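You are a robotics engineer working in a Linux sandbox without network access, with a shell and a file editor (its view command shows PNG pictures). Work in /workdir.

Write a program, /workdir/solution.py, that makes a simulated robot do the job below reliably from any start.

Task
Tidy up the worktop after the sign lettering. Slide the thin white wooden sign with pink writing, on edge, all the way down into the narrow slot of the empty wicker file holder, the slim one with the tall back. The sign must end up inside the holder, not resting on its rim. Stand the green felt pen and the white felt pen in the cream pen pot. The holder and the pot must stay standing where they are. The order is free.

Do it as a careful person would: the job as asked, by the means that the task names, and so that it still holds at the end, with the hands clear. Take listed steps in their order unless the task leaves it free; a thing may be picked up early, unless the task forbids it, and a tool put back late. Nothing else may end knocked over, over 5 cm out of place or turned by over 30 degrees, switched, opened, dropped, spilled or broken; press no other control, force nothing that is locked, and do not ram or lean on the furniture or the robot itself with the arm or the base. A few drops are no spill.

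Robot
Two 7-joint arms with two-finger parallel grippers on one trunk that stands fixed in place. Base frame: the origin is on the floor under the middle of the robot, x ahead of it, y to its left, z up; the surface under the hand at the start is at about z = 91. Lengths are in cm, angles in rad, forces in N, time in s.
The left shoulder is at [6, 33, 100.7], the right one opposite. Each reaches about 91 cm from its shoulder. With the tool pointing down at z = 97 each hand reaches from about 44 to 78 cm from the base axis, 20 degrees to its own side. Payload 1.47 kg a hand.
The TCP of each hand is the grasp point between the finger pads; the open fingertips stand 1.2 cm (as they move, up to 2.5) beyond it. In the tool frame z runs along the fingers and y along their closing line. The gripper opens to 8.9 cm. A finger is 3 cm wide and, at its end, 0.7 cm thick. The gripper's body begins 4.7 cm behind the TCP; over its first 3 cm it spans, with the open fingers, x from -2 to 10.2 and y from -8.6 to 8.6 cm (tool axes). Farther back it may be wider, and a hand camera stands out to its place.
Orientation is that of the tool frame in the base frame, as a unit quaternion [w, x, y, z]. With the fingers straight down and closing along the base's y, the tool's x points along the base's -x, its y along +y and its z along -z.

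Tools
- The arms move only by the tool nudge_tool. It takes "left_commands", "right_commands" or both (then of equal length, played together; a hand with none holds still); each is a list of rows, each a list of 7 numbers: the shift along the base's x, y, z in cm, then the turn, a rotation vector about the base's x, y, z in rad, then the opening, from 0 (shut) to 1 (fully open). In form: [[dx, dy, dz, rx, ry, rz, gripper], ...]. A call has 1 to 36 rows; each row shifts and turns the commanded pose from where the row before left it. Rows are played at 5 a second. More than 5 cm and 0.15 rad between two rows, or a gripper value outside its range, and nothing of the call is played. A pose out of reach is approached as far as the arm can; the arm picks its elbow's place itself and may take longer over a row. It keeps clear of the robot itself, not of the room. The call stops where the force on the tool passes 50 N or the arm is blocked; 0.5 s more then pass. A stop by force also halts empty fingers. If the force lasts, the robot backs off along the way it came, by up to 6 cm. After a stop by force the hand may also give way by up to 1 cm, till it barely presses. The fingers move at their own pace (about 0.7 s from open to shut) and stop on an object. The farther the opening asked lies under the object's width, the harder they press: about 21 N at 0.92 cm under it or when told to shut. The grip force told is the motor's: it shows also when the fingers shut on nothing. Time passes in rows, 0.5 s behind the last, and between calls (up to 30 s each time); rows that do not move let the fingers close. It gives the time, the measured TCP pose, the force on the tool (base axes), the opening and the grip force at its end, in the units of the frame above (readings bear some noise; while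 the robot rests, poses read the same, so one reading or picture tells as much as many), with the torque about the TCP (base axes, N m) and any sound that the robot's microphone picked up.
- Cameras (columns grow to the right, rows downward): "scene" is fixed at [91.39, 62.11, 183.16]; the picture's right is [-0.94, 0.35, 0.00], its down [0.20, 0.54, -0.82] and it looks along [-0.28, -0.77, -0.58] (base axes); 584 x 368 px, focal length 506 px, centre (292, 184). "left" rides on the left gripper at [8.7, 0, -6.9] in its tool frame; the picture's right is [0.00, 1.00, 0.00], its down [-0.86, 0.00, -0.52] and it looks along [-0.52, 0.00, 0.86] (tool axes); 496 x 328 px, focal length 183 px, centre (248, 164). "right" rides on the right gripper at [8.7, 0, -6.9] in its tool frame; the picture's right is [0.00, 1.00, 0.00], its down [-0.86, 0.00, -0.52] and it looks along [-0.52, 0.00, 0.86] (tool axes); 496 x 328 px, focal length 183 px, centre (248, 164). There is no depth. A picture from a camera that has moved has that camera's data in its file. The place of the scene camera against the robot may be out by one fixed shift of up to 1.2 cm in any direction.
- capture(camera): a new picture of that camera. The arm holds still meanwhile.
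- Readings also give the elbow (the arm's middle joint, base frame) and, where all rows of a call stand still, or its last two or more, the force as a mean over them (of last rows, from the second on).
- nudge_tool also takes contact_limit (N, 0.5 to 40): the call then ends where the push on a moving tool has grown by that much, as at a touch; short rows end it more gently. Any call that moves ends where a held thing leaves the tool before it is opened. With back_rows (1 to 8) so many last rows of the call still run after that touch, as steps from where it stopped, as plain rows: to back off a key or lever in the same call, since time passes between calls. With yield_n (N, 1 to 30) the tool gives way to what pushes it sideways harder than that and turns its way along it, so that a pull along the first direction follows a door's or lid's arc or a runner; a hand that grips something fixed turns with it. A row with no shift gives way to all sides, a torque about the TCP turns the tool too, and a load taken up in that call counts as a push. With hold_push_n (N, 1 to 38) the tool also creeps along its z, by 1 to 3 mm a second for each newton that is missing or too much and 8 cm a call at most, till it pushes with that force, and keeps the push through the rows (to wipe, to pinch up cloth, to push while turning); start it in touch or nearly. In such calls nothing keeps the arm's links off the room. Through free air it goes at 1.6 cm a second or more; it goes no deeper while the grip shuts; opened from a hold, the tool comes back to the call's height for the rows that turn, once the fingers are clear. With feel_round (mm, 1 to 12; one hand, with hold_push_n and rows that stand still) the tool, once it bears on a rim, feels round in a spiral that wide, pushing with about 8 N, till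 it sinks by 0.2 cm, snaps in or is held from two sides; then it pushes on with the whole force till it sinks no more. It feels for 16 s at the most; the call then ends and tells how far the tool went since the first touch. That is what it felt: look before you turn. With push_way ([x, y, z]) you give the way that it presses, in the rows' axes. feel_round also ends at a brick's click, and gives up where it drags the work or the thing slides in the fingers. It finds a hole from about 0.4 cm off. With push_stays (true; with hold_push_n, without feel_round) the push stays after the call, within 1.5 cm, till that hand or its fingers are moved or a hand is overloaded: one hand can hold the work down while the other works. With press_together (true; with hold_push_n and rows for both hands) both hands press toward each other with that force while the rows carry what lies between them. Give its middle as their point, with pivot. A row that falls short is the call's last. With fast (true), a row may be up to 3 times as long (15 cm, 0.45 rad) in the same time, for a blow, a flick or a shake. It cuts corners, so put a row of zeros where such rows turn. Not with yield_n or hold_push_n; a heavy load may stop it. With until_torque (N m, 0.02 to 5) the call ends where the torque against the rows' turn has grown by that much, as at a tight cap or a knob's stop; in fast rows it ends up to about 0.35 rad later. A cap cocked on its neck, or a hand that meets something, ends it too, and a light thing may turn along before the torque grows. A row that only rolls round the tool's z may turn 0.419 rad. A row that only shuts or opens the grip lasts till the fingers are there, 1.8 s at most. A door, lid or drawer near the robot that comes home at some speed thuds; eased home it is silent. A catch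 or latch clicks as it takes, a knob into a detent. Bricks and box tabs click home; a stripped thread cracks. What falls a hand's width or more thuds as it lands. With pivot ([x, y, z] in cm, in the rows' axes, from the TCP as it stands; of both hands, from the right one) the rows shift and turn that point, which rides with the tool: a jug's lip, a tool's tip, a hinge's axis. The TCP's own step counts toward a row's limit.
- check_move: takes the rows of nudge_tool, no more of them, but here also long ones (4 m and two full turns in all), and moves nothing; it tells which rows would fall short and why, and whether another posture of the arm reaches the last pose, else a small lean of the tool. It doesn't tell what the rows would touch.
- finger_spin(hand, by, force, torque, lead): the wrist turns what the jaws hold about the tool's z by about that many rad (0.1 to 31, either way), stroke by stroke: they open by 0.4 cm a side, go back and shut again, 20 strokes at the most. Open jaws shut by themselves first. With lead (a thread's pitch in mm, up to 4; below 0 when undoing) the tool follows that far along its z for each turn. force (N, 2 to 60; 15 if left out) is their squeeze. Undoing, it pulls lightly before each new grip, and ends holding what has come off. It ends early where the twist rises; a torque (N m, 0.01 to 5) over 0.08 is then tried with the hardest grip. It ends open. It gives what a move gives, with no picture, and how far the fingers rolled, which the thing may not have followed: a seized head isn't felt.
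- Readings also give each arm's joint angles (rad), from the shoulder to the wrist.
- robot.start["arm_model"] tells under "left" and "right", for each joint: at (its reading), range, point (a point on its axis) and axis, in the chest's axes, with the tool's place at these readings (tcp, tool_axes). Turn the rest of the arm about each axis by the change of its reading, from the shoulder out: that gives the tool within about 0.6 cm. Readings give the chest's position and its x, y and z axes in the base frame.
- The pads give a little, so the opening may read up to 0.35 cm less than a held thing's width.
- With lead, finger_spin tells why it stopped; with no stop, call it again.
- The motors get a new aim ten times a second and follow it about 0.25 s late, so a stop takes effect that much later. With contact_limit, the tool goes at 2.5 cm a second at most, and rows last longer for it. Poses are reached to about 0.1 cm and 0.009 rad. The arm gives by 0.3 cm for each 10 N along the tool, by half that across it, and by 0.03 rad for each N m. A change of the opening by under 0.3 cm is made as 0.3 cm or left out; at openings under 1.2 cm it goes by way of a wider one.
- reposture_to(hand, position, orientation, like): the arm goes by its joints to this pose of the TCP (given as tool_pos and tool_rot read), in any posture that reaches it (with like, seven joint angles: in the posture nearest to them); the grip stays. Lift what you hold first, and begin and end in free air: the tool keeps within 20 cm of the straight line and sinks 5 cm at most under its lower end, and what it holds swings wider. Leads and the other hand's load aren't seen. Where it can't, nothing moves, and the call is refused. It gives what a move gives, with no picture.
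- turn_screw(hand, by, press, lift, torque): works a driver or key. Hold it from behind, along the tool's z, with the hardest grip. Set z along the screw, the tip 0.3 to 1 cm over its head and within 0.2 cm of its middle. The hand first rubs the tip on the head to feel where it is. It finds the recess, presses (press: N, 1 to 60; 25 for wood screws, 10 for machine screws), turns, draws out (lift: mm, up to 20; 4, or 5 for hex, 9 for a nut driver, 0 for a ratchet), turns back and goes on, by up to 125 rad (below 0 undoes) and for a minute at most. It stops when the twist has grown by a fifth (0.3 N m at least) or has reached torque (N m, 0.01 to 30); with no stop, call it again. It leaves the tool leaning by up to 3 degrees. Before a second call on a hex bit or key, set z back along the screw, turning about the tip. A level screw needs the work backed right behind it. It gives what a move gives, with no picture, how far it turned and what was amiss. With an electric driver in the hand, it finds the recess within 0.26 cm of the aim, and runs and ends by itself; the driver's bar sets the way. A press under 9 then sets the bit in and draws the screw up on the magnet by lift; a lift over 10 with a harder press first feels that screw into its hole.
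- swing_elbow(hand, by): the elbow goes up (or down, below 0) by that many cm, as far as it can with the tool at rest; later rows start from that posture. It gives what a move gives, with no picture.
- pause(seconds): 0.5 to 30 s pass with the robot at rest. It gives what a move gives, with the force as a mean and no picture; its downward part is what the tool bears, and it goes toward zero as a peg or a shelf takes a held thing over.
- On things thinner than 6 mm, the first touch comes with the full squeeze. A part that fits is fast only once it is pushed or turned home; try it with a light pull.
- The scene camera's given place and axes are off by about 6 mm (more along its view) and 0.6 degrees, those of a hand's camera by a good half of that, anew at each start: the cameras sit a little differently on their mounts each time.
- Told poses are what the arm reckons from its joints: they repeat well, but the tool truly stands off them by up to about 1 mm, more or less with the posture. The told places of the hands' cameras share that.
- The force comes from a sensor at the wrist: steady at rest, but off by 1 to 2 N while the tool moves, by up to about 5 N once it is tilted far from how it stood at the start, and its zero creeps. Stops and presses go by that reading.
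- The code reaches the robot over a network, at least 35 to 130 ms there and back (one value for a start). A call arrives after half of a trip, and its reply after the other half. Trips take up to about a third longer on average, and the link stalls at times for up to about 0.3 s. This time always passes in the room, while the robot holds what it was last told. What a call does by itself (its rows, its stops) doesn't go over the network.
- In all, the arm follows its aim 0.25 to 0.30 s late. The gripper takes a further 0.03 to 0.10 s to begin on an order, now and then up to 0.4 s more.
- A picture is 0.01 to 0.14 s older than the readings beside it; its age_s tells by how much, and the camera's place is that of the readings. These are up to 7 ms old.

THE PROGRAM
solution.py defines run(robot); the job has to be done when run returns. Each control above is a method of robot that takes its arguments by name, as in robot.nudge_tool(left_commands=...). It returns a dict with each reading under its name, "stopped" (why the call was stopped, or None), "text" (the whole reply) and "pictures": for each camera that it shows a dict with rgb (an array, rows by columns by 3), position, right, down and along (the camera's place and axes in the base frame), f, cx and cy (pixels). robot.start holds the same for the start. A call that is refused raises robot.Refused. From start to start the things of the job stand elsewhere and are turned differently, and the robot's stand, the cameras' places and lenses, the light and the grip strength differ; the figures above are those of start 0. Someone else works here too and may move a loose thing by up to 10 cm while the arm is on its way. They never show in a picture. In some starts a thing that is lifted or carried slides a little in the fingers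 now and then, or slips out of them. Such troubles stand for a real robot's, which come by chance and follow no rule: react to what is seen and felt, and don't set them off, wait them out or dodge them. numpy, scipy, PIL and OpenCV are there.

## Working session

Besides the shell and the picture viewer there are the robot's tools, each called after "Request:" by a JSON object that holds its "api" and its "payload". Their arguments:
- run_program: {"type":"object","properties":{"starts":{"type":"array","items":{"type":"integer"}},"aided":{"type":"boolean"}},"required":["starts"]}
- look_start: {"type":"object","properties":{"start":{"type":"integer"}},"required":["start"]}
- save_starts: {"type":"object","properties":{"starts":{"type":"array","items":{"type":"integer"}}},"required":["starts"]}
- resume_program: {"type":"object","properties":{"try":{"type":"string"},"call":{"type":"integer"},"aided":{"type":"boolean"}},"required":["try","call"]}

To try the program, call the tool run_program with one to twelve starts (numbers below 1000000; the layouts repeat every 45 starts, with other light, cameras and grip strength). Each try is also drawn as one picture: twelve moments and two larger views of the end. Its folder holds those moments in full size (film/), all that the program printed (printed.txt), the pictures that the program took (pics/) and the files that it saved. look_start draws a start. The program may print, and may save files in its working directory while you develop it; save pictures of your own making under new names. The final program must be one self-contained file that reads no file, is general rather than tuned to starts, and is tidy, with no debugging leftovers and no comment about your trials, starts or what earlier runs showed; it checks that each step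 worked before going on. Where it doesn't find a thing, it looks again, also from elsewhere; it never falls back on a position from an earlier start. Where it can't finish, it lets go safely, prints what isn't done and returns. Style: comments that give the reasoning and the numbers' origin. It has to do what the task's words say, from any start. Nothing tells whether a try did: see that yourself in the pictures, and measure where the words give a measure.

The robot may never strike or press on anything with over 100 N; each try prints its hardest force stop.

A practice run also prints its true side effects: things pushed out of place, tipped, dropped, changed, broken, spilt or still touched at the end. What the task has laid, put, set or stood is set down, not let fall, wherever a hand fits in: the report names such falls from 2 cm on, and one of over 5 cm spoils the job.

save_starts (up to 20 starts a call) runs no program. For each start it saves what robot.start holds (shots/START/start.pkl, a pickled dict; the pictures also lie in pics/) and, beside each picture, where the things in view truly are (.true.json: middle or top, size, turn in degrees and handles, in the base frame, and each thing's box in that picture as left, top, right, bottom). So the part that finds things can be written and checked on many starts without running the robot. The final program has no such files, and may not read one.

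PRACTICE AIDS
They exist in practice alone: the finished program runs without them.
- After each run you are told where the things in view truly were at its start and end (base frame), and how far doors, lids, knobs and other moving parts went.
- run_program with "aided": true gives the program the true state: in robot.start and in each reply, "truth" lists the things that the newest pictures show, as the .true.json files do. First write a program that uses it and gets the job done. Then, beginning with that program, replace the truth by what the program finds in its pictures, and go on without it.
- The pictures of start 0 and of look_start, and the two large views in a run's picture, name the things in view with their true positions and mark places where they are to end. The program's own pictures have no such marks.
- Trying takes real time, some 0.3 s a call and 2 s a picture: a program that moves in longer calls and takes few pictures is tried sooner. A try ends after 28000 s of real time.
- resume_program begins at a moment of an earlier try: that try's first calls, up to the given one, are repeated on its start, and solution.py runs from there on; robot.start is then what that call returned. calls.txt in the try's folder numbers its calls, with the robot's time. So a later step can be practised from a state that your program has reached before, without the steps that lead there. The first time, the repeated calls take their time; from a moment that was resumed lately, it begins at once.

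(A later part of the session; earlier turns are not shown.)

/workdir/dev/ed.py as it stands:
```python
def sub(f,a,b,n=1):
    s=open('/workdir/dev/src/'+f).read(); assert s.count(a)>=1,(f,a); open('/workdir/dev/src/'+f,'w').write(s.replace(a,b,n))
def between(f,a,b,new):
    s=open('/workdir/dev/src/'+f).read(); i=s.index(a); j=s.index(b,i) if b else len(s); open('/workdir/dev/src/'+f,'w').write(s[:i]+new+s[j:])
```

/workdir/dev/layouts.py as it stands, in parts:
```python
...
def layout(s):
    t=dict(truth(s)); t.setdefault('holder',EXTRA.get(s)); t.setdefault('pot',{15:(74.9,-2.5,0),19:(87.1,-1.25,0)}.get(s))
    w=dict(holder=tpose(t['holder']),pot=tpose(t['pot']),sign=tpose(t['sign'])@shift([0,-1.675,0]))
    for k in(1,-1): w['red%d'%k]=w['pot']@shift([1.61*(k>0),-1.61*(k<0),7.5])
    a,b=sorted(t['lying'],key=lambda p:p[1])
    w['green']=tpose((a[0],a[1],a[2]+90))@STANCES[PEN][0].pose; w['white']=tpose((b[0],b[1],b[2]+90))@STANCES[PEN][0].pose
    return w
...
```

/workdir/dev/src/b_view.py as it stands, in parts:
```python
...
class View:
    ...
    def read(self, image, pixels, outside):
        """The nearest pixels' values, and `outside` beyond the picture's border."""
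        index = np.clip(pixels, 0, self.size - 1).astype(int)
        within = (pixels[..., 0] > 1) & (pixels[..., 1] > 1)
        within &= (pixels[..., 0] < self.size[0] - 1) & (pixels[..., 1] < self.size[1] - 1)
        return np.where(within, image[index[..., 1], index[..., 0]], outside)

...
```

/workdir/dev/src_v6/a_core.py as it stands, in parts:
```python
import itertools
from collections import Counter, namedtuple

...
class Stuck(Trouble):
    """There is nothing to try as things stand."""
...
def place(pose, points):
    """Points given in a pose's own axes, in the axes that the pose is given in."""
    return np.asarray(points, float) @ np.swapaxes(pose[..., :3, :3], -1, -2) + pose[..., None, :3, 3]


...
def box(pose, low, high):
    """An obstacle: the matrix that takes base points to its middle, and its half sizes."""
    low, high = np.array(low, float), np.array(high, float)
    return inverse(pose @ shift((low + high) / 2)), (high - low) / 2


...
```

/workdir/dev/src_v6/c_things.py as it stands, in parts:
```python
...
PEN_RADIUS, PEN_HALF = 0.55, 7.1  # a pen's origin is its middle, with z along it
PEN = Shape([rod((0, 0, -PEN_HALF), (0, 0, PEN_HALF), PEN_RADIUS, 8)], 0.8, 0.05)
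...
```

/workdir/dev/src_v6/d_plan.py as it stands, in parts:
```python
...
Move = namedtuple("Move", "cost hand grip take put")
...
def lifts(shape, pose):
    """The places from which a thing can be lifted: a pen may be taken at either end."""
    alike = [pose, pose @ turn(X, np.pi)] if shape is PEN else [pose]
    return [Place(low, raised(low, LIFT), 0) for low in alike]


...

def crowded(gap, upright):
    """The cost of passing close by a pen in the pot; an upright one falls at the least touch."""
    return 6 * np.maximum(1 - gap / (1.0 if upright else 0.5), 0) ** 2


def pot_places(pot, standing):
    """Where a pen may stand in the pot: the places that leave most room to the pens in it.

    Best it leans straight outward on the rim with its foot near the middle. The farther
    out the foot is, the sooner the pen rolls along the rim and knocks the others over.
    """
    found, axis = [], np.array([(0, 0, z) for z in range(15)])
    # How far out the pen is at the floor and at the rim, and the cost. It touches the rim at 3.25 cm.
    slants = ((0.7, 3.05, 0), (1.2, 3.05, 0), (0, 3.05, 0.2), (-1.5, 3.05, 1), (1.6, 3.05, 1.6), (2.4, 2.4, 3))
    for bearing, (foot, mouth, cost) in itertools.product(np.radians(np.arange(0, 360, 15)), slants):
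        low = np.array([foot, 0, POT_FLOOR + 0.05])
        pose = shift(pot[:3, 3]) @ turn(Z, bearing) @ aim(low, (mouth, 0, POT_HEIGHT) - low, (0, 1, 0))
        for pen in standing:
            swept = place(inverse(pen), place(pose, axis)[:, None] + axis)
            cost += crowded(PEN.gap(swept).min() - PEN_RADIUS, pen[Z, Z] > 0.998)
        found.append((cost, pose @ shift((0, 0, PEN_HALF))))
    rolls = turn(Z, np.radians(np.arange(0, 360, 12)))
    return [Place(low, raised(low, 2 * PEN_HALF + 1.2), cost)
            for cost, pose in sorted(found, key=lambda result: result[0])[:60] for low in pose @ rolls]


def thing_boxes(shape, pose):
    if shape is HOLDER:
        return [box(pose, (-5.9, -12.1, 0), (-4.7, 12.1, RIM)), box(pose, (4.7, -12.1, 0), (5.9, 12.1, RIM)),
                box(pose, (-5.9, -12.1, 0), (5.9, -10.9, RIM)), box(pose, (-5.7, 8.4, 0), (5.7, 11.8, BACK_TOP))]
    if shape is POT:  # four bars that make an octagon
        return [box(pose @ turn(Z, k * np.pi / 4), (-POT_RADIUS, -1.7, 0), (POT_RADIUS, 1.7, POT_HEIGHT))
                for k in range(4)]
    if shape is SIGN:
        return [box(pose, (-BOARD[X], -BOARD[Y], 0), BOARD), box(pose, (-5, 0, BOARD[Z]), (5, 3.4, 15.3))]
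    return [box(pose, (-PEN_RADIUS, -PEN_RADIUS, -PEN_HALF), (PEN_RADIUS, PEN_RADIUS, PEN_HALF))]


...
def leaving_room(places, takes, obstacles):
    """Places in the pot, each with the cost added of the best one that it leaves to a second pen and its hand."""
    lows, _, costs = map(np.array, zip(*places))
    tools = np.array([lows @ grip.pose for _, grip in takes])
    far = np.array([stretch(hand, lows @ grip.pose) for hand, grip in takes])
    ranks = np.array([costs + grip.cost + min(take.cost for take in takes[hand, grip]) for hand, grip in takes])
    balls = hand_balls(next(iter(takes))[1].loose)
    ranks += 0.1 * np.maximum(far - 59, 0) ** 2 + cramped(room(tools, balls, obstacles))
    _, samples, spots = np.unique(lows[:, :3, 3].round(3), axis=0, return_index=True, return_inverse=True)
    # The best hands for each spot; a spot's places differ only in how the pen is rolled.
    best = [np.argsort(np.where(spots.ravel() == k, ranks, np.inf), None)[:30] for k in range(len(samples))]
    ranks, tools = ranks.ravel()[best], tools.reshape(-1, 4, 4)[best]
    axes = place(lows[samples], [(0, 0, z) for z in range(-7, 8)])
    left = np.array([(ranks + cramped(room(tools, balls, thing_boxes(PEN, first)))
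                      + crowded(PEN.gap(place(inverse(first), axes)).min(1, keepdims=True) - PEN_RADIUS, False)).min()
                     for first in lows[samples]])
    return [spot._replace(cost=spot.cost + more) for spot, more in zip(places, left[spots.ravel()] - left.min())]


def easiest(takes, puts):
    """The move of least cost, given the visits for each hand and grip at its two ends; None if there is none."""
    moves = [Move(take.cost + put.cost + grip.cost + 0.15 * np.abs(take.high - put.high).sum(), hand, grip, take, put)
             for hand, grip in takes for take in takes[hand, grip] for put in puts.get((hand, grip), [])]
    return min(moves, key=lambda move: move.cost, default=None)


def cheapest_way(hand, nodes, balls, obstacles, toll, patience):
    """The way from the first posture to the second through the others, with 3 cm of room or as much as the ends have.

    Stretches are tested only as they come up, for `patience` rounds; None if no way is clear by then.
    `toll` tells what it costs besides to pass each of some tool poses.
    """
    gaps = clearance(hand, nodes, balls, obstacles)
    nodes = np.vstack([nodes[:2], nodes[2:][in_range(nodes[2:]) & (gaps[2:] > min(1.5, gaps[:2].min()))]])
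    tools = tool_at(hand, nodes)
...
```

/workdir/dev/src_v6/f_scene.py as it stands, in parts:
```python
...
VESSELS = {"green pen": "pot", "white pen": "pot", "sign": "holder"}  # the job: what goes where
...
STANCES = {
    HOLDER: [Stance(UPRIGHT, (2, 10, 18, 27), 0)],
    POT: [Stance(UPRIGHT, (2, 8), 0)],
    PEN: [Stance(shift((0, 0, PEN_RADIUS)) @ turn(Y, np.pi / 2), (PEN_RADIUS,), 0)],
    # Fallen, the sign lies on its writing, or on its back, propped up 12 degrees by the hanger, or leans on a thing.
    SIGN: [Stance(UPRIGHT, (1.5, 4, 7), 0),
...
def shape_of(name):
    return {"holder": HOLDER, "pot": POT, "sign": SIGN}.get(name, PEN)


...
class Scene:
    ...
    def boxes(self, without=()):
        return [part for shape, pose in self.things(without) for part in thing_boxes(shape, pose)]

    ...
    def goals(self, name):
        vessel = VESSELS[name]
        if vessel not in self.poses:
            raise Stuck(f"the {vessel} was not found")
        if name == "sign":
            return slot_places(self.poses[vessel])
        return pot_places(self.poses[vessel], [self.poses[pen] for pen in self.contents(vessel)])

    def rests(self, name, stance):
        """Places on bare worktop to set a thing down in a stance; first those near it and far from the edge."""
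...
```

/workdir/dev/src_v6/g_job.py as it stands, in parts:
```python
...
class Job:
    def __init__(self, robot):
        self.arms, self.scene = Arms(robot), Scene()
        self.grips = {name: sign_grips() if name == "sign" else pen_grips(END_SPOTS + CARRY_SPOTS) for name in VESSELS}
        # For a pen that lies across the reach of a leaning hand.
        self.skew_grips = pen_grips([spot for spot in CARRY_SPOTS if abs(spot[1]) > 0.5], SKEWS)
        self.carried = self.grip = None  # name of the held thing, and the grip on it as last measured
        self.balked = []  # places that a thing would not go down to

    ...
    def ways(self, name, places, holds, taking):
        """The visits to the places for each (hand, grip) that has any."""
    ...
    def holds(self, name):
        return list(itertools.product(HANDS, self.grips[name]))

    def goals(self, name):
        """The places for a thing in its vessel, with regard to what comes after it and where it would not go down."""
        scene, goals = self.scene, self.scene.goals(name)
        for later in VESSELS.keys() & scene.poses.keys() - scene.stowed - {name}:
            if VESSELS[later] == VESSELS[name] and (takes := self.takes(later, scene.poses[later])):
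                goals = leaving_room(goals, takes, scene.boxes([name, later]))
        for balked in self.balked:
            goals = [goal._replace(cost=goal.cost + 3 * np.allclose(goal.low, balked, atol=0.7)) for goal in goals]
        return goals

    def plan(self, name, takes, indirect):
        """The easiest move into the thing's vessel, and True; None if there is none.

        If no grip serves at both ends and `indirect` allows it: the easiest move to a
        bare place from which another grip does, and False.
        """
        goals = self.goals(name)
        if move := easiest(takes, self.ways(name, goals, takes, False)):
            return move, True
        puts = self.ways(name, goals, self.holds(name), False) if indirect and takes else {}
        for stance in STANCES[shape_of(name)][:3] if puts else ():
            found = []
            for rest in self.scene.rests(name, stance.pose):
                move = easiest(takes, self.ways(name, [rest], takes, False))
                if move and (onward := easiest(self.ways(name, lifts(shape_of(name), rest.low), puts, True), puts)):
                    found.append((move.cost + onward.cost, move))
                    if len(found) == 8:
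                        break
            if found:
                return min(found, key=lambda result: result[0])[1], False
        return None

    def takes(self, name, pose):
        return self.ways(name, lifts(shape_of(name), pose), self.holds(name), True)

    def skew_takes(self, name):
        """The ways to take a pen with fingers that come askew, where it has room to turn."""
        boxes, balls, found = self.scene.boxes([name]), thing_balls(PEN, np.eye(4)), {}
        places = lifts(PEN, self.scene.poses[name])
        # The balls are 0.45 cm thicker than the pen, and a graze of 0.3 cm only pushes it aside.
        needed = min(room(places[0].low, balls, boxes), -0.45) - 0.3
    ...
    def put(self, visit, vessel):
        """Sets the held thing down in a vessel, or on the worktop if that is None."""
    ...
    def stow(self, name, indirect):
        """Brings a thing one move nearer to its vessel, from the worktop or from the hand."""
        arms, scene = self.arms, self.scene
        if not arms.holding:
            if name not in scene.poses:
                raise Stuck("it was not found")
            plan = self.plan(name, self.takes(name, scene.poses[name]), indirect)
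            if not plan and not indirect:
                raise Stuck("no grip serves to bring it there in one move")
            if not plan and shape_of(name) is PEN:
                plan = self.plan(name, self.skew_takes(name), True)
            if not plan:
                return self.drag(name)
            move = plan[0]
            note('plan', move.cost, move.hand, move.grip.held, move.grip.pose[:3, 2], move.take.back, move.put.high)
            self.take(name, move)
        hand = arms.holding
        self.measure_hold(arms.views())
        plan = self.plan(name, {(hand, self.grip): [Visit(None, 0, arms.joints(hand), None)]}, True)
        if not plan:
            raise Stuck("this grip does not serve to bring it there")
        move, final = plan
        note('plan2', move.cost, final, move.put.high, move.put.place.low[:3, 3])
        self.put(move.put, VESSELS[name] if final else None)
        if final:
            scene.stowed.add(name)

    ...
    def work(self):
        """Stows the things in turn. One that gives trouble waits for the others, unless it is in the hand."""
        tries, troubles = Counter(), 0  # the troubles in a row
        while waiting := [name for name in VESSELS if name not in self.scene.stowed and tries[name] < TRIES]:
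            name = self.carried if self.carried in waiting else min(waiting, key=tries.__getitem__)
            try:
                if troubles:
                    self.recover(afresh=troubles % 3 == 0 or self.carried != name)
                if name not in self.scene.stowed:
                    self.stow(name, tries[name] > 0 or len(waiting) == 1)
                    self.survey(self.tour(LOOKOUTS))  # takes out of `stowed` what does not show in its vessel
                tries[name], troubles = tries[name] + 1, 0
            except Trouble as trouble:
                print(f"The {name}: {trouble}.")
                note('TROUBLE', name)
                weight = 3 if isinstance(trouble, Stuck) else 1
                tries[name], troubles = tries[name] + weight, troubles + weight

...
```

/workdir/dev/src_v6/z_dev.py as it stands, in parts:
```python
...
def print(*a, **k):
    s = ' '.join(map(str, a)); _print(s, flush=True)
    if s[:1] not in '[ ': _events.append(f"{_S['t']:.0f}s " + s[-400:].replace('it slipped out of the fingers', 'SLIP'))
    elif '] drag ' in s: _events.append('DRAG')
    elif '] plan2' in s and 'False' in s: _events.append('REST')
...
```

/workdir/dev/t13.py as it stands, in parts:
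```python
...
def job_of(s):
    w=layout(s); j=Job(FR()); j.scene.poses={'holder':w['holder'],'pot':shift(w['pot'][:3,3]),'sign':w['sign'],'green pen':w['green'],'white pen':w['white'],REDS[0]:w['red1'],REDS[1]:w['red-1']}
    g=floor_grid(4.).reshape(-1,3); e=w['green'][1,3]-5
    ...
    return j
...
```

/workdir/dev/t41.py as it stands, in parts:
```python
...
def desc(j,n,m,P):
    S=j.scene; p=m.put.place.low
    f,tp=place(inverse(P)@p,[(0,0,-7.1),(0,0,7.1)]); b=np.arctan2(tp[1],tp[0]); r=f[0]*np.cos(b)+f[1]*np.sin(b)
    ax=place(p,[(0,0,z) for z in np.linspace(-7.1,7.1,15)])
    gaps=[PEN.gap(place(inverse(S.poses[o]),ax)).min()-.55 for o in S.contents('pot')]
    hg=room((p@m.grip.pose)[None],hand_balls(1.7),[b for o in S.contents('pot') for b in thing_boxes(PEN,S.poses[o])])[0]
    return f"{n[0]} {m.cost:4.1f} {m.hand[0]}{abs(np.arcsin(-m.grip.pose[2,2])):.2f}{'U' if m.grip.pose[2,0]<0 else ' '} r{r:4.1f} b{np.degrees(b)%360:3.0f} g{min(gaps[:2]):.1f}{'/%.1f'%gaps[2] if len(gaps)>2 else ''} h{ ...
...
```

```bash
cd /workdir; python - <<'E'
exec(open('/workdir/dev/ed.py').read())
print(open('/workdir/dev/ed.py').read())
E
grep -n "Stuck" dev/src/*.py | head -20; cat dev/head.txt; cat dev/x12.py
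```

```text
def sub(f,a,b,n=1):
    s=open('/workdir/dev/src/'+f).read(); assert s.count(a)>=1,(f,a); open('/workdir/dev/src/'+f,'w').write(s.replace(a,b,n))
def between(f,a,b,new):
    s=open('/workdir/dev/src/'+f).read(); i=s.index(a); j=s.index(b,i) if b else len(s); open('/workdir/dev/src/'+f,'w').write(s[:i]+new+s[j:])

dev/src/a_core.py:22:class Stuck(Trouble):
dev/src/f_scene.py:246:            raise Stuck(f"the {vessel} was not found")
dev/src/g_job.py:170:            raise Stuck("the fingers can neither grip it nor drag it nearer")
dev/src/g_job.py:274:                raise Stuck("it was not found")
dev/src/g_job.py:277:                raise Stuck("no grip serves to bring it there in one move")
dev/src/g_job.py:289:            raise Stuck("this grip does not serve to bring it there")
dev/src/g_job.py:357:                weight = 3 if isinstance(trouble, Stuck) else 1
"""Stands the green and the white felt pen in the pen pot, and slides the sign into the file holder.

1. Both hand cameras and the scene camera look over the worktop. Its speckles tell how the
   cameras really sit, and outline models fitted to all pictures tell where each thing is.
2. For each thing a hand, a grip and arm postures are chosen that serve both where it lies
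   and in its vessel. The robot does not keep clear of the room, so the ways are planned here.
3. A pen is held by one end, and the sign by the neck of its stiff hanger, so the fingers stay
   above the rim while the thing is lowered until it touches the vessel's floor.
4. Each step is checked by finger width, touch depth or a new picture. After any trouble
   everything is found anew; a thing that has fallen is taken up again from where it lies.

Lengths are in cm, angles in rad unless degrees are named, and forces in N. Costs have no unit:
about 1 is a slight drawback, and 5 is a last resort.
"""

# test aid for resumed tries: everything counts as handled
_init0 = Scene.__init__
def _i0(self): _init0(self); self.handled = set(VESSELS)
Scene.__init__ = _i0
```

```bash
cd /workdir; python - <<'E'
exec(open('/workdir/dev/ed.py').read())
f='g_job.py'
sub(f,'''        self.balked = []  # places''','''        self.planned_cost = 0  # of the visit that the held thing was taken for
        self.balked = []  # places''')
sub(f,'''            move = plan[0]
''','''            move = plan[0]
            self.planned_cost = move.put.cost
''')
sub(f,'''        if not plan:
            raise Stuck("this grip does not serve to bring it there")
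''','''        # A pen that has swung in the fingers may reach only cramped places, where it would knock the others over.
        if not plan or (shape_of(name) is PEN and plan[0].put.cost > self.planned_cost + 3):
            raise Stuck("this grip does not serve to bring it there")
''')
sub(f,"tries, troubles = Counter(), 0  # the troubles in a row","tries, troubles, stuck = Counter(), 0, False  # the troubles in a row, and the kind of the last")
sub(f,"afresh=troubles % 3 == 0 or","afresh=stuck or troubles % 3 == 0 or")
sub(f,'''                weight = 3 if isinstance(trouble, Stuck) else 1
                tries[name], troubles = tries[name] + weight, troubles + weight
''','''                stuck = isinstance(trouble, Stuck)
                tries[name], troubles = tries[name] + (3 if stuck else 1), troubles + 1
''')
f='d_plan.py'
sub(f,'''def crowded(gap, upright):''','''def upright(pen):
    """Whether a pen stands on its end, within 3.5 degrees; it then falls at the least touch."""
    return pen[Z, Z] > 0.998


def crowded(gap, delicate):''')
sub(f,'''    """The cost of passing close by a pen in the pot; an upright one falls at the least touch."""
    return 6 * np.maximum(1 - gap / (1.0 if upright else 0.5), 0) ** 2''','''    """The cost of passing close by a pen in the pot."""
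    return 6 * np.maximum(1 - gap / (1.0 if delicate else 0.5), 0) ** 2''')
sub(f,"pen[Z, Z] > 0.998)","upright(pen))")
sub(f,'''    return [box(pose, (-PEN_RADIUS, -PEN_RADIUS, -PEN_HALF), (PEN_RADIUS, PEN_RADIUS, PEN_HALF))]''','''    half = PEN_RADIUS + 0.3 * upright(pose)  # the pictures place a pen in the pot to about 0.3 cm
    return [box(pose, (-half, -half, -PEN_HALF), (half, half, PEN_HALF))]''')
E
sed -i 's/for b in thing_boxes(PEN,S.poses\[o\])\])\[0\]/for b in [box(S.poses[o],(-.55,-.55,-7.1),(.55,.55,7.1))]])[0]/' dev/t41.py; grep -n "hg=" dev/t41.py
timeout 560 python dev/t41.py $(seq 0 44) > /tmp/t41_new.txt 2>&1; paste -d'\n' /tmp/t41_base.txt /tmp/t41_new.txt | awk 'NF>3' | cut -c1-100
```

```text
7:    hg=room((p@m.grip.pose)[None],hand_balls(1.7),[b for o in S.contents('pot') for b in [box(S.poses[o],(-.55,-.55,-7.1),(.55,.55,7.1))]])[0]
 0 g  2.4 r0.00  r 1.2 b172 g1.0 h1.6 | w  2.9 r0.00  r 1.2 b 82 g0.6/1.6 h1.1 13s
 0 g  2.8 r0.00  r 1.2 b172 g1.0 h1.6 | w  3.1 r0.25  r 1.2 b 82 g0.6/1.6 h1.3 10s
 1 g  2.4 r0.25  r 1.2 b169 g1.0 h1.2 | w  2.0 r0.25  r 1.2 b 79 g0.6/1.5 h1.2 14s
 1 g  2.6 r0.00  r 1.2 b169 g1.0 h1.6 | w  2.1 r0.00  r 1.2 b 94 g0.4/1.7 h1.8 12s
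 2 g  2.2 r0.00  r 1.2 b177 g0.9 h1.5 | w  1.9 r0.00  r 1.2 b 87 g0.6/1.6 h2.6 22s
 2 g  2.3 r0.00  r 1.2 b162 g1.2 h1.6 | w  2.2 r0.00  r 1.2 b 87 g0.4/1.6 h1.9 19s
 3 g  2.4 r0.25  r 1.2 b 83 g0.8 h1.4 | w  1.7 r0.25  r 1.2 b173 g0.6/1.0 h1.6 15s
 3 g  2.6 r0.00  r 1.2 b 98 g1.1 h1.6 | w  2.0 r0.25  r 1.2 b173 g0.4/1.0 h1.6 14s
 4 g  1.9 r0.00  r 1.2 b 81 g0.8 h1.2 | w  1.9 r0.25  r 1.2 b171 g0.6/1.0 h2.1 18s
 4 g  2.4 r0.25  r 1.2 b 96 g1.0 h1.7 | w  2.2 r0.25  r 1.2 b171 g0.4/1.0 h2.1 17s
 5 g  3.9 r0.00  r 1.2 b121 g1.4 h1.4 | w  3.0 r0.25  r 1.2 b196 g0.4/0.6 h1.5 16s
 5 g  4.0 r0.00  r 0.7 b121 g1.0 h1.4 | w  3.5 r0.25  r 1.6 b196 g0.4/0.8 h1.6 16s
 6 g  2.1 r0.25  r 1.2 b178 g0.9 h2.4 | w  2.4 r0.25  r 1.2 b 88 g0.6/1.6 h2.4 14s
 6 g  2.1 r0.25  r 1.2 b178 g0.9 h2.4 | w  2.4 r0.25  r 1.2 b 88 g0.6/1.6 h2.4 13s
 7 g  2.2 r0.25  r 1.2 b166 g1.1 h2.7 | w  2.1 r0.25  r 1.2 b 91 g0.4/1.6 h2.2 17s
 7 g  2.2 r0.25  r 1.2 b166 g1.1 h2.7 | w  2.1 r0.25  r 1.2 b 91 g0.4/1.6 h2.2 16s
 8 g  2.5 r0.00  r 1.2 b173 g1.0 h1.5 | w  2.1 r0.25  r 1.2 b 98 g0.4/1.7 h2.3 16s
 8 g  2.6 r0.25  r 1.2 b158 g1.2 h2.4 | w  2.7 r0.25  r 1.2 b 83 g0.3/1.6 h2.2 15s
 9 g  2.5 r0.25  r 1.2 b169 g1.0 h3.4 | w  2.6 r0.25  r 1.2 b 79 g0.6/1.5 h1.5 10s
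 9 g  2.5 r0.25  r 1.2 b169 g1.0 h3.4 | w  2.6 r0.25  r 1.2 b 79 g0.6/1.5 h1.5 9s
10 g  2.1 r0.00  r 1.2 b 81 g0.8 h1.2 | w  2.4 r0.25  r 1.2 b171 g0.6/1.0 h2.6 11s
10 g  2.7 r0.00  r 1.2 b 96 g1.0 h1.6 | w  2.9 r0.25  r 1.2 b186 g0.5/0.7 h2.7 10s
11 g  2.1 r0.00  r 1.2 b170 g1.0 h1.0 | w  2.7 r0.00  r 1.2 b 80 g0.6/1.6 h2.3 18s
11 g  2.4 r0.00  r 1.2 b170 g1.0 h2.0 | w  2.7 r0.00  r 1.2 b 80 g0.6/1.6 h2.3 16s
12 g  2.3 r0.25  r 1.2 b174 g0.9 h2.1 | w  2.0 r0.25  r 1.2 b 84 g0.5/1.6 h3.0 15s
12 g  2.3 r0.25  r 1.2 b174 g0.9 h2.1 | w  2.0 r0.25  r 1.2 b 84 g0.5/1.6 h3.0 13s
13 g  3.2 r0.00  r 1.2 b159 g1.2 h1.6 | w  2.5 r0.00  r 1.2 b 84 g0.4/1.6 h1.4 13s
13 g  3.3 r0.00  r 1.2 b159 g1.2 h1.6 | w  2.6 r0.00  r 1.2 b 84 g0.4/1.6 h1.4 12s
14 g  2.1 r0.00  r 1.2 b 84 g0.8 h1.3 | w  1.8 r0.00  r 1.2 b174 g0.6/0.9 h1.8 17s
14 g  2.6 r0.00  r 1.2 b 84 g0.8 h1.3 | w  1.8 r0.00  r 1.2 b174 g0.6/0.9 h1.8 14s
15 g  5.3 r0.00U r 1.2 b135 g1.5 h0.9 | w  5.1 r0.25  r 1.6 b210 g0.7/0.5 h1.3 7s
15 g  6.7 r0.25  r 1.2 b150 g1.4 h1.4 | w  5.9 r0.25  r 1.6 b210 g0.4/0.5 h1.3 6s
16 g  2.9 r0.25  r 1.2 b165 g1.1 h1.1 | w  2.7 r0.00  r 1.2 b 75 g0.6/1.5 h1.4 13s
16 g  3.0 r0.00  r 1.2 b165 g1.1 h1.7 | w  2.2 r0.00  r 1.2 b 90 g0.4/1.6 h1.5 11s
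17 g  2.8 r0.25  r 1.2 b157 g1.3 h3.3 | w  4.9 r0.50  r 1.2 b 82 g0.4/1.6 h0.9 8s
17 g  2.9 r0.25  r 1.2 b172 g1.0 h3.3 | w  3.8 r0.50  r 1.2 b 97 g0.4/1.7 h1.4 8s
18 g  4.1 r0.00  r 1.2 b143 g1.5 h1.2 | w  4.4 r0.00  r 1.2 b 68 g0.4/1.6 h1.2 12s
18 g  5.0 r0.00  r 1.2 b143 g1.5 h1.2 | w  4.7 r0.25  r 1.2 b 68 g0.4/1.6 h1.5 10s
19 g  2.4 r0.00  r 1.2 b 90 g0.9 h1.4 | w  2.3 r0.25  r 1.2 b180 g0.6/0.8 h2.4 10s
19 g  2.4 r0.25  r 1.2 b180 g0.8 h2.4 | w 12.5 r0.00  r-0.0 b120 g0.1/0.5 h0.4 8s
20 g  3.1 r0.00U r 1.2 b 83 g0.8 h1.9 | w  3.4 r0.25  r 1.2 b173 g0.6/1.0 h2.0 17s
20 g  3.1 r0.00U r 1.2 b 83 g0.8 h1.9 | w  3.4 r0.25  r 1.2 b173 g0.6/1.0 h2.0 14s
21 g  2.2 r0.00  r 1.2 b178 g0.9 h1.4 | w  1.9 r0.00  r 1.2 b 88 g0.6/1.6 h1.4 19s
21 g  2.4 r0.00  r 1.2 b178 g0.9 h1.4 | w  2.0 r0.00  r 1.2 b 88 g0.6/1.6 h1.4 16s
22 g  2.1 r0.25  r 1.2 b166 g1.1 h2.5 | w  2.5 r0.00  r 1.2 b 76 g0.6/1.5 h1.3 10s
22 g  2.1 r0.25  r 1.2 b166 g1.1 h2.5 | w  2.5 r0.25  r 1.2 b 76 g0.6/1.5 h2.7 11s
23 g  1.9 r0.00  r 1.2 b 92 g1.0 h1.2 | w  2.1 r0.25  r 1.2 b182 g0.6/0.8 h1.9 22s
23 g  2.2 r0.25  r 1.2 b182 g0.8 h1.9 | w  1.9 r0.00  r 1.2 b 92 g0.5/1.6 h1.4 22s
24 g  2.1 r0.25  r 1.2 b169 g1.0 h2.6 | w  2.0 r0.25  r 1.2 b 94 g0.4/1.7 h2.2 11s
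24 g  2.1 r0.25  r 1.2 b169 g1.0 h2.6 | w  2.0 r0.25  r 1.2 b 94 g0.4/1.7 h2.2 13s
25 g  3.7 r0.25  r 1.2 b 84 g0.8 h0.9 | w  2.8 r0.25  r 1.2 b174 g0.5/0.9 h1.3 11s
25 g  3.7 r0.25  r 1.2 b174 g0.9 h1.3 | w  3.2 r0.25  r 1.2 b 84 g0.6/1.6 h1.3 10s
26 g  4.0 r0.00  r 1.2 b154 g1.3 h1.5 | w  2.6 r0.25  r 1.2 b 79 g0.4/1.5 h1.2 12s
26 g  4.1 r0.00  r 1.2 b154 g1.3 h1.5 | w  2.7 r0.00  r 1.2 b 79 g0.4/1.5 h1.7 13s
27 g  4.7 r0.00  r 1.2 b176 g0.9 h1.1 | w  4.9 r0.00  r 1.2 b 86 g0.6/1.6 h0.4 13s
27 g  5.5 l0.25  r 1.2 b131 g1.5 h1.3 | w  4.6 l0.25  r 1.6 b191 g0.3/0.9 h1.3 15s
28 g 10.5 r0.50  r 1.6 b212 g0.5 h0.5 | w 12.8 r0.25  r 1.6 b317 g0.1/0.2 h1.3 4s
28 NONE | NONE 7s
29 g  2.4 r0.25  r 1.2 b180 g0.8 h1.3 | w  1.8 r0.25  r 1.2 b 90 g0.6/1.6 h1.5 13s
29 g  2.5 r0.00  r 1.2 b165 g1.1 h1.7 | w  2.2 r0.25  r 1.2 b 90 g0.4/1.6 h1.5 15s
30 g  2.9 r0.25  r 1.2 b185 g0.7 h1.4 | w  3.4 l0.25U r 1.2 b 95 g0.6/1.7 h2.5 19s
30 g  3.1 r0.25  r 1.2 b185 g0.7 h1.4 | w  3.4 l0.25U r 1.2 b 95 g0.6/1.7 h2.5 18s
31 g  2.5 r0.00  r 1.2 b166 g1.1 h1.7 | w  2.2 r0.25  r 1.2 b 91 g0.4/1.6 h1.1 9s
31 g  2.5 r0.00  r 1.2 b166 g1.1 h1.7 | w  2.4 r0.25  r 1.2 b 91 g0.4/1.6 h1.5 9s
32 g  2.4 r0.00  r 1.2 b 81 g0.8 h1.2 | w  1.7 r0.25  r 1.2 b171 g0.6/1.0 h1.6 17s
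32 g  2.7 r0.00  r 1.2 b 96 g1.0 h1.5 | w  2.0 r0.25  r 1.2 b171 g0.4/1.0 h1.6 17s
33 g  3.2 r0.00  r 1.2 b159 g1.2 h1.6 | w  2.6 r0.00  r 1.2 b 84 g0.4/1.6 h1.6 12s
33 g  3.2 r0.00  r 1.2 b159 g1.2 h1.6 | w  2.6 r0.00  r 1.2 b 84 g0.4/1.6 h1.6 11s
34 g  2.6 r0.25  r 1.2 b176 g0.9 h2.1 | w  2.1 r0.00  r 1.2 b 86 g0.5/1.6 h1.3 17s
34 g  2.6 r0.25  r 1.2 b176 g0.9 h2.1 | w  2.2 r0.00  r 1.2 b 86 g0.5/1.6 h1.6 18s
35 g  2.1 r0.25  r 1.2 b182 g0.8 h2.4 | w  2.9 r0.00U r 1.2 b 92 g0.6/1.6 h1.4 9s
35 g  2.1 r0.25  r 1.2 b182 g0.8 h2.4 | w  2.9 r0.00U r 1.2 b 92 g0.6/1.6 h1.4 10s
36 g  2.5 r0.25  r 1.2 b170 g1.0 h1.6 | w  2.4 r0.00  r 1.2 b 80 g0.6/1.6 h1.3 16s
36 g  2.5 r0.25  r 1.2 b170 g1.0 h1.6 | w  2.4 r0.00  r 1.2 b 80 g0.6/1.6 h1.3 18s
37 g  2.1 r0.25  r 1.2 b 90 g0.9 h2.0 | w  2.2 r0.00  r 1.2 b180 g0.6/0.8 h1.7 13s
37 g  2.1 r0.25  r 1.2 b 90 g0.9 h2.0 | w  2.2 r0.00  r 1.2 b180 g0.6/0.8 h1.7 14s
38 g  5.0 r0.00  r 1.2 b136 g1.5 h1.0 | w  4.6 r0.25  r 1.6 b 76 g0.3/1.9 h1.1 7s
38 g  6.0 r0.00  r 1.2 b136 g1.5 h1.5 | w  5.3 r0.25  r 1.6 b 76 g0.3/1.9 h1.7 8s
39 g  2.5 r0.25  r 1.2 b174 g0.9 h1.4 | w  1.8 r0.25  r 1.2 b 84 g0.6/1.6 h1.3 9s
39 g  2.7 r0.25  r 1.2 b159 g1.2 h1.7 | w  2.4 r0.25  r 1.2 b 84 g0.4/1.6 h1.3 9s
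40 g  1.8 r0.00  r 1.2 b 83 g0.8 h1.2 | w  1.8 r0.25  r 1.2 b173 g0.6/1.0 h3.0 12s
40 g  2.2 r0.00  r 1.2 b 83 g0.8 h1.2 | w  1.8 r0.25  r 1.2 b173 g0.6/1.0 h3.0 13s
41 g  2.4 r0.00  r 1.2 b 86 g0.9 h1.3 | w  2.6 r0.00  r 1.2 b176 g0.6/0.9 h2.0 17s
41 g  2.5 r0.00  r 1.2 b 86 g0.9 h1.9 | w  2.6 r0.00  r 1.2 b176 g0.6/0.9 h2.0 18s
42 g 10.6 r0.00  r 1.6 b103 g1.4 h0.8 | w  8.4 r0.00  r-0.0 b 58 g0.3/0.5 h0.8 6s
42 g 11.5 r0.25  r 1.2 b 73 g0.6 h1.0 | w 14.5 r0.25  r 1.6 b328 g-0.2/0.5 h1.2 5s
43 g  3.7 r0.25  r 1.2 b 97 g1.1 h1.3 | w  2.9 r0.25  r 1.2 b172 g0.4/1.0 h1.4 10s
43 g  3.9 r0.25  r 1.2 b 97 g1.1 h1.3 | w  3.1 r0.25  r 1.2 b172 g0.4/1.0 h1.4 10s
44 g  4.1 r0.25  r 1.2 b 90 g0.9 h1.1 | w  4.6 r0.25  r 0.7 b195 g0.5/0.5 h0.8 11s
44 g  4.7 r0.25  r 1.2 b 90 g0.9 h1.1 | w  6.2 l0.50  r 1.2 b195 g0.8/0.6 h1.1 11s
```

```bash
cd /workdir; cp dev/src_v6/d_plan.py dev/src/d_plan.py; cat > dev/t62.py <<'E'
exec(open("/workdir/dev/t41.py").read().split("\ndef one")[0])
def one(s):
    j=job_of(s); S=j.scene; out=[]; P=layout(s)['pot']; t=time.time()
    n='green pen'; takes=j.takes(n,S.poses[n]); G=j.goals(n); puts=j.ways(n,G,takes,False)
    moves=sorted([Move(take.cost + put.cost + grip.cost + 0.15 * np.abs(take.high - put.high).sum(), hand, grip, take, put)
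             for hand, grip in takes for take in takes[hand, grip] for put in puts.get((hand, grip), [])],key=lambda m:m.cost)
    seen=[]; t2=j.takes('white pen',S.poses['white pen']); old=S.poses[n]
    for m in moves:
        k=tuple(m.put.place.low[:3,3].round(2))
        if k in seen: continue
        if m.cost>moves[0].cost+1.0 or len(seen)>=5: break
        seen.append(k); d=desc(j,n,m,P)
        S.poses[n]=m.put.place.low; S.stowed.add(n)
        p=j.plan('white pen',t2,False)
        out.append(f'{s:2d} '+d+' | '+(desc(j,'white pen',p[0],P) if p else 'NONE'))
        S.poses[n]=old; S.stowed.remove(n)
    return '\n'.join(out)
if __name__=='__main__':
    import multiprocessing as mp
    with mp.Pool(2) as pool:
        for r in pool.imap(one,list(map(int,sys.argv[1:]))): print(r,flush=True)
E
timeout 570 python dev/t62.py 19 28 42 44 15 38 17 27 18 5
```

```text
19 g  2.4 r0.00  r 1.2 b 90 g0.9 h1.4 | w  3.0 r0.25  r 1.2 b180 g0.6/0.8 h2.4
19 g  2.4 r0.25  r 1.2 b180 g0.8 h2.4 | w 12.3 r0.50  r 2.4 b225 g0.6/0.6 h0.2
19 g  2.6 r0.25  r 1.2 b165 g1.1 h2.5 | w  8.9 r0.25  r 2.4 b225 g1.0/0.6 h0.6
19 g  3.0 r0.00  r 1.2 b105 g1.2 h1.7 | w  3.3 r0.25  r 1.2 b180 g0.4/0.8 h2.4
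19 g  3.2 r0.25  r 1.2 b195 g0.6 h2.2 | w  4.8 r0.00  r 1.2 b120 g0.3/1.7 h1.0
28 g 10.5 r0.50  r 1.6 b212 g0.5 h0.5 | w 13.5 r0.25  r 1.6 b317 g0.1/0.2 h1.3
28 g 11.0 r0.25  r 1.2 b212 g0.3 h0.3 | w 13.5 r0.25  r 1.6 b317 g0.1/0.2 h1.3
42 g 10.6 r0.00  r 1.6 b103 g1.4 h0.8 | w  9.1 r0.00  r-0.0 b 58 g0.3/0.5 h0.8
42 g 10.9 r0.00  r 1.2 b 88 g0.9 h0.8 | w 13.5 r0.25  r 1.6 b313 g0.2/0.1 h0.9
42 g 11.0 r0.00  r 0.7 b103 g0.8 h1.0 | w 12.7 r0.25  r 1.6 b 43 g0.1/1.9 h0.6
42 g 11.2 r0.25  r 1.2 b 73 g0.6 h1.0 | w 13.5 r0.25  r 1.6 b313 g0.2/0.1 h0.9
44 g  4.1 r0.25  r 1.2 b 90 g0.9 h1.1 | w  4.8 r0.25  r 0.7 b195 g0.5/0.5 h0.8
44 g  4.2 r0.00  r 1.2 b105 g1.2 h0.9 | w  5.1 r0.25  r 1.2 b195 g0.6/0.6 h0.7
44 g  4.7 r0.25  r 0.7 b195 g0.5 h0.8 | w  2.2 r0.00  r 1.2 b 90 g0.5/1.6 h0.9
44 g  4.9 r0.00  r 1.2 b 75 g0.6 h1.1 | w  4.8 r0.25  r 0.7 b195 g0.5/0.5 h0.8
44 g  4.9 r0.25  r 1.2 b195 g0.6 h0.7 | w  2.2 r0.00  r 1.2 b 90 g0.7/1.6 h0.9
15 g  5.3 r0.00U r 1.2 b135 g1.5 h0.9 | w  5.8 r0.25  r 1.6 b210 g0.7/0.5 h1.3
38 g  5.0 r0.00  r 1.2 b136 g1.5 h1.0 | w  5.4 r0.25  r 1.6 b 76 g0.3/1.9 h1.1
38 g  5.3 r0.00  r 0.7 b136 g1.0 h1.0 | w  5.5 r0.25  r 1.6 b 76 g0.3/1.9 h1.1
38 g  5.7 r0.00  r 1.6 b136 g1.9 h0.9 | w  3.8 r0.25  r 1.2 b 76 g0.4/1.5 h1.1
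17 g  2.8 r0.25  r 1.2 b157 g1.3 h3.3 | w  5.6 r0.50  r 1.2 b 82 g0.4/1.6 h0.9
17 g  2.9 r0.25  r 1.2 b172 g1.0 h3.3 | w  4.6 r0.50  r 1.2 b 97 g0.4/1.7 h1.4
17 g  2.9 r0.00  r 1.2 b 82 g0.8 h1.2 | w  3.2 r0.25  r 1.2 b172 g0.6/1.0 h3.2
17 g  3.0 r0.25  r 1.2 b187 g0.7 h2.8 | w  3.2 l0.00  r 1.2 b 97 g0.5/1.7 h1.4
17 g  3.2 r0.00  r 1.2 b 97 g1.1 h1.6 | w  3.3 r0.25  r 1.2 b187 g0.5/0.7 h2.6
27 g  4.7 r0.00  r 1.2 b176 g0.9 h1.1 | w  5.0 r0.00  r 1.2 b 86 g0.6/1.6 h0.4
27 g  4.8 r0.00  r 1.2 b161 g1.2 h1.0 | w  5.2 r0.00  r 1.2 b 71 g0.5/1.5 h0.8
27 g  5.2 r0.00  r 0.7 b176 g0.7 h1.2 | w  5.2 r0.00  r 1.2 b 71 g0.5/1.5 h0.8
27 g  5.3 l0.25  r 0.7 b116 g0.9 h0.8 | w  3.5 l0.25  r 1.6 b191 g0.5/0.9 h1.3
27 g  5.4 l0.25  r 1.2 b131 g1.5 h1.3 | w  4.4 l0.25  r 1.6 b191 g0.3/0.9 h1.3
18 g  4.1 r0.00  r 1.2 b143 g1.5 h1.2 | w  5.1 r0.00  r 1.2 b 68 g0.4/1.6 h1.2
18 g  4.8 r0.00  r 1.6 b143 g1.8 h1.1 | w  3.7 r0.00  r 1.2 b 83 g0.4/1.6 h1.4
18 g  4.9 r0.00  r 0.7 b143 g1.0 h1.2 | w  5.3 r0.00  r 1.6 b 83 g0.3/1.9 h1.3
 5 g  3.9 r0.00  r 1.2 b121 g1.4 h1.4 | w  3.1 r0.25  r 1.2 b196 g0.4/0.6 h1.5
 5 g  3.9 r0.50  r 1.2 b106 g1.2 h1.3 | w  2.2 r0.25  r 1.2 b181 g0.4/0.8 h1.7
 5 g  3.9 l0.50  r 1.2 b 91 g0.9 h1.5 | w  1.8 r0.25  r 1.2 b181 g0.6/0.8 h1.7
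 5 g  4.0 r0.00  r 0.7 b121 g1.0 h1.4 | w  3.5 r0.25  r 1.6 b196 g0.4/0.8 h1.4
 5 g  4.2 r0.00  r 1.2 b136 g1.5 h0.9 | w  4.3 r0.25  r 1.6 b196 g0.3/0.8 h1.4
```

```bash
cd /workdir; sed -n 1,30p dev/src/a_core.py; grep -n "easiest(" dev/src/*.py; python - <<'E'
exec(open('/workdir/dev/ed.py').read())
f='d_plan.py'
between(f,'def easiest(takes, puts):','def cheapest_way','''def ranked(takes, puts):
    """All moves, easiest first, given the visits for each hand and grip at their two ends."""
    moves = [Move(take.cost + put.cost + grip.cost + 0.15 * np.abs(take.high - put.high).sum(), hand, grip, take, put)
             for hand, grip in takes for take in takes[hand, grip] for put in puts.get((hand, grip), [])]
    return sorted(moves, key=lambda move: move.cost)


''')
sub(f,'''"""Places in the pot, each with the cost added of the best one that it leaves to a second pen and its hand."""''',
 '''"""Places in the pot, each with the rough cost added of the best one that it leaves to a second pen and its hand."""''')
f='g_job.py'
between(f,'    def goals(self, name):','    def takes(self, name, pose):','''    def goals(self, name):
        """The places for a thing in its vessel; those that it would not go down to cost more."""
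        goals = self.scene.goals(name)
        for balked in self.balked:
            goals = [goal._replace(cost=goal.cost + 3 * np.allclose(goal.low, balked, atol=0.7)) for goal in goals]
        return goals

    def farsighted(self, name, takes, later, later_takes):
        """The move into a vessel that is easiest together with that of a later thing; None if there is none.

        A rough reckoning picks out six spots, and for each the later move is planned in full.
        """
        goals = leaving_room(self.goals(name), later_takes, self.scene.boxes([name, later]))
        spots, after = {}, copy(self)
        for move in ranked(takes, self.ways(name, goals, takes, False)):
            spots.setdefault(tuple(move.put.place.low[:3, 3].round(2)), move)
        after.scene = deepcopy(self.scene)
        after.scene.stowed.add(name)

        def total(move):
            after.scene.poses[name] = move.put.place.low
            onward = after.direct(later, later_takes)
            return move.cost + (onward.cost if onward else 20)

        return min(list(spots.values())[:6], key=total, default=None)

    def direct(self, name, takes):
        """The best move into the thing's vessel; None if there is none."""
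        scene = self.scene
        for later in VESSELS.keys() & scene.poses.keys() - scene.stowed - {name}:
            if VESSELS[later] == VESSELS[name] and (later_takes := self.takes(later, scene.poses[later])):
                return self.farsighted(name, takes, later, later_takes)
        return next(iter(ranked(takes, self.ways(name, self.goals(name), takes, False))), None)

    def plan(self, name, takes, indirect):
        """The best move into the thing's vessel, and True; None if there is none.

        If no grip serves at both ends and `indirect` allows it: the easiest move to a
        bare place from which another grip does, and False.
        """
        if move := self.direct(name, takes):
            return move, True
        puts = self.ways(name, self.goals(name), self.holds(name), False) if indirect and takes else {}
        for stance in STANCES[shape_of(name)][:3] if puts else ():
            found = []
            for rest in self.scene.rests(name, stance.pose):
                moves = ranked(takes, self.ways(name, [rest], takes, False))
                if moves and (onward := ranked(self.ways(name, lifts(shape_of(name), rest.low), puts, True), puts)):
                    found.append((moves[0].cost + onward[0].cost, moves[0]))
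                    if len(found) == 8:
                        break
            if found:
                return min(found, key=lambda result: result[0])[1], False
        return None

''')
sub('a_core.py','from collections import','from copy import copy, deepcopy\nfrom collections import')
E
head -12 dev/src/a_core.py
```

```text
import itertools
from collections import Counter, namedtuple

import cv2
import numpy as np
from scipy.ndimage import distance_transform_edt, map_coordinates
from scipy.optimize import least_squares
from scipy.sparse.csgraph import dijkstra
from scipy.spatial import KDTree
from scipy.spatial.transform import Rotation

TOP = 91.0  # height of the worktop
HANDS = ("left", "right")
OTHER = {"left": "right", "right": "left"}
X, Y, Z = 0, 1, 2


class Trouble(Exception):
    """A step did not work out; the message says what was seen or felt."""


class Stuck(Trouble):
    """There is nothing to try as things stand."""


# ---------------------------------------------------------------- frames
# A pose is a 4 x 4 matrix (cm). Leading array axes hold many poses at once.

def shift(v):
    v = np.asarray(v, float)
dev/src/d_plan.py:256:def easiest(takes, puts):
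dev/src/g_job.py:131:        if move := easiest(takes, self.ways(name, goals, takes, False)):
dev/src/g_job.py:137:                move = easiest(takes, self.ways(name, [rest], takes, False))
dev/src/g_job.py:138:                if move and (onward := easiest(self.ways(name, lifts(shape_of(name), rest.low), puts, True), puts)):
import itertools
from copy import copy, deepcopy
from collections import Counter, namedtuple

import cv2
import numpy as np
from scipy.ndimage import distance_transform_edt, map_coordinates
from scipy.optimize import least_squares
from scipy.sparse.csgraph import dijkstra
from scipy.spatial import KDTree
from scipy.spatial.transform import Rotation
```

```bash
cd /workdir; python - <<'E'
exec(open('/workdir/dev/ed.py').read())
sub('a_core.py','from copy import copy, deepcopy\nfrom collections import Counter, namedtuple','from collections import Counter, namedtuple\nfrom copy import copy, deepcopy')
E
timeout 1500 python dev/t41.py $(seq 0 44) > /tmp/t41_new.txt 2>&1; paste -d'\n' /tmp/t41_base.txt /tmp/t41_new.txt | awk 'NF>3' | cut -c1-100 | awk '{k=$1; l=$0; sub(/ [0-9]+s$/,"",l); if(k in s){ if(s[k]!=l){print s[k]; print $0} } else s[k]=l}'
```

```text
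Still running in the background as job /tmp/bash_jobs.1000/c5d92ab603e3 (pid 13645).
```

```bash
cat /tmp/bash_jobs.1000/c5d92ab603e3/rc; cat /tmp/bash_jobs.1000/c5d92ab603e3/stdout; wc -l /tmp/t41_new.txt; cd /workdir; wc -l solution.py
```

```text
32 /tmp/t41_new.txt
1689 solution.pycat: /tmp/bash_jobs.1000/c5d92ab603e3/rc: No such file or directory
```

```bash
cat /tmp/bash_jobs.1000/c5d92ab603e3/stdout; tail -3 /tmp/t41_new.txt
```

```text
 5 g  3.9 r0.00  r 1.2 b121 g1.4 h1.4 | w  3.0 r0.25  r 1.2 b196 g0.4/0.6 h1.5
 5 g  3.9 l0.50  r 1.2 b 91 g0.9 h1.5 | w  1.7 r0.25  r 1.2 b181 g0.6/0.8 h1.7 63s
 7 g  2.2 r0.25  r 1.2 b166 g1.1 h2.7 | w  2.1 r0.25  r 1.2 b 91 g0.4/1.6 h2.2
 7 g  2.4 r0.00  r 1.2 b181 g0.8 h1.4 | w  1.8 r0.25  r 1.2 b 91 g0.6/1.6 h3.1 55s
 9 g  2.5 r0.25  r 1.2 b169 g1.0 h3.4 | w  2.6 r0.25  r 1.2 b 79 g0.6/1.5 h1.5
 9 g  2.7 r0.25  r 1.2 b184 g0.7 h2.8 | w  2.0 r0.25  r 1.2 b 94 g0.5/1.7 h2.6 32s
11 g  2.1 r0.00  r 1.2 b170 g1.0 h1.0 | w  2.7 r0.00  r 1.2 b 80 g0.6/1.6 h2.3
11 g  2.2 r0.00  r 1.2 b185 g0.7 h1.3 | w  1.9 r0.25  r 1.2 b 95 g0.6/1.7 h2.3 78s
12 g  2.3 r0.25  r 1.2 b174 g0.9 h2.1 | w  2.0 r0.25  r 1.2 b 84 g0.5/1.6 h3.0
12 g  2.5 r0.25  r 1.2 b 84 g0.8 h3.0 | w  1.8 r0.25  r 1.2 b174 g0.6/0.9 h1.5 46s
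15 g  5.3 r0.00U r 1.2 b135 g1.5 h0.9 | w  5.1 r0.25  r 1.6 b210 g0.7/0.5 h1.3
15 g  7.5 r0.50  r 1.2 b 75 g0.6 h1.5 | w  2.6 r0.25  r 1.2 b165 g0.5/1.1 h1.1 17s
17 g  2.8 r0.25  r 1.2 b157 g1.3 h3.3 | w  4.9 r0.50  r 1.2 b 82 g0.4/1.6 h0.9
17 g  2.9 r0.00  r 1.2 b 82 g0.8 h1.2 | w  2.4 r0.25  r 1.2 b172 g0.6/1.0 h3.2 20s
18 g  4.1 r0.00  r 1.2 b143 g1.5 h1.2 | w  4.4 r0.00  r 1.2 b 68 g0.4/1.6 h1.2
18 g  4.8 r0.00  r 1.6 b143 g1.8 h1.1 | w  3.0 r0.00  r 1.2 b 83 g0.4/1.6 h1.4 37s
20 g  3.1 r0.00U r 1.2 b 83 g0.8 h1.9 | w  3.4 r0.25  r 1.2 b173 g0.6/1.0 h2.0
20 g  3.1 r0.00U r 1.2 b173 g1.0 h1.5 | w  2.9 r0.00U r 1.2 b 83 g0.6/1.6 h1.9 45s
22 g  2.1 r0.25  r 1.2 b166 g1.1 h2.5 | w  2.5 r0.00  r 1.2 b 76 g0.6/1.5 h1.3
22 g  2.2 r0.00  r 1.2 b181 g0.8 h1.3 | w  1.8 r0.25  r 1.2 b 91 g0.6/1.6 h2.7 23s
27 g  4.7 r0.00  r 1.2 b176 g0.9 h1.1 | w  4.9 r0.00  r 1.2 b 86 g0.6/1.6 h0.4
27 g  5.5 r0.00  r 1.2 b 86 g0.9 h0.4 | w  2.0 l0.25  r 1.2 b176 g0.6/0.9 h1.2 45s
30 g  2.9 r0.25  r 1.2 b185 g0.7 h1.4 | w  3.4 l0.25U r 1.2 b 95 g0.6/1.7 h2.5
30 g  3.1 r0.25  r 1.2 b 95 g1.0 h1.4 | w  3.0 r0.25  r 1.2 b170 g0.4/1.0 h1.5 58s
36 g  2.5 r0.25  r 1.2 b170 g1.0 h1.6 | w  2.4 r0.00  r 1.2 b 80 g0.6/1.6 h1.3
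36 g  2.6 r0.25  r 1.2 b 80 g0.7 h1.3 | w  2.0 r0.25  r 1.2 b170 g0.6/1.0 h1.6 67s
38 g  5.0 r0.00  r 1.2 b136 g1.5 h1.0 | w  4.6 r0.25  r 1.6 b 76 g0.3/1.9 h1.1
38 g  5.7 r0.00  r 1.6 b136 g1.9 h0.9 | w  3.1 r0.25  r 1.2 b 76 g0.4/1.5 h1.1 24s
44 g  4.1 r0.25  r 1.2 b 90 g0.9 h1.1 | w  4.6 r0.25  r 0.7 b195 g0.5/0.5 h0.8
44 g  4.7 r0.25  r 0.7 b195 g0.5 h0.8 | w  2.1 r0.00  r 1.2 b 90 g0.5/1.6 h0.9 42s
42 g 10.6 r0.00  r 1.6 b103 g1.4 h0.8 | w  8.4 r0.00  r-0.0 b 58 g0.3/0.5 h0.8 16s
43 g  3.7 r0.25  r 1.2 b 97 g1.1 h1.3 | w  2.9 r0.25  r 1.2 b172 g0.4/1.0 h1.4 36s
44 g  4.7 r0.25  r 0.7 b195 g0.5 h0.8 | w  2.1 r0.00  r 1.2 b 90 g0.5/1.6 h0.9 42s
```

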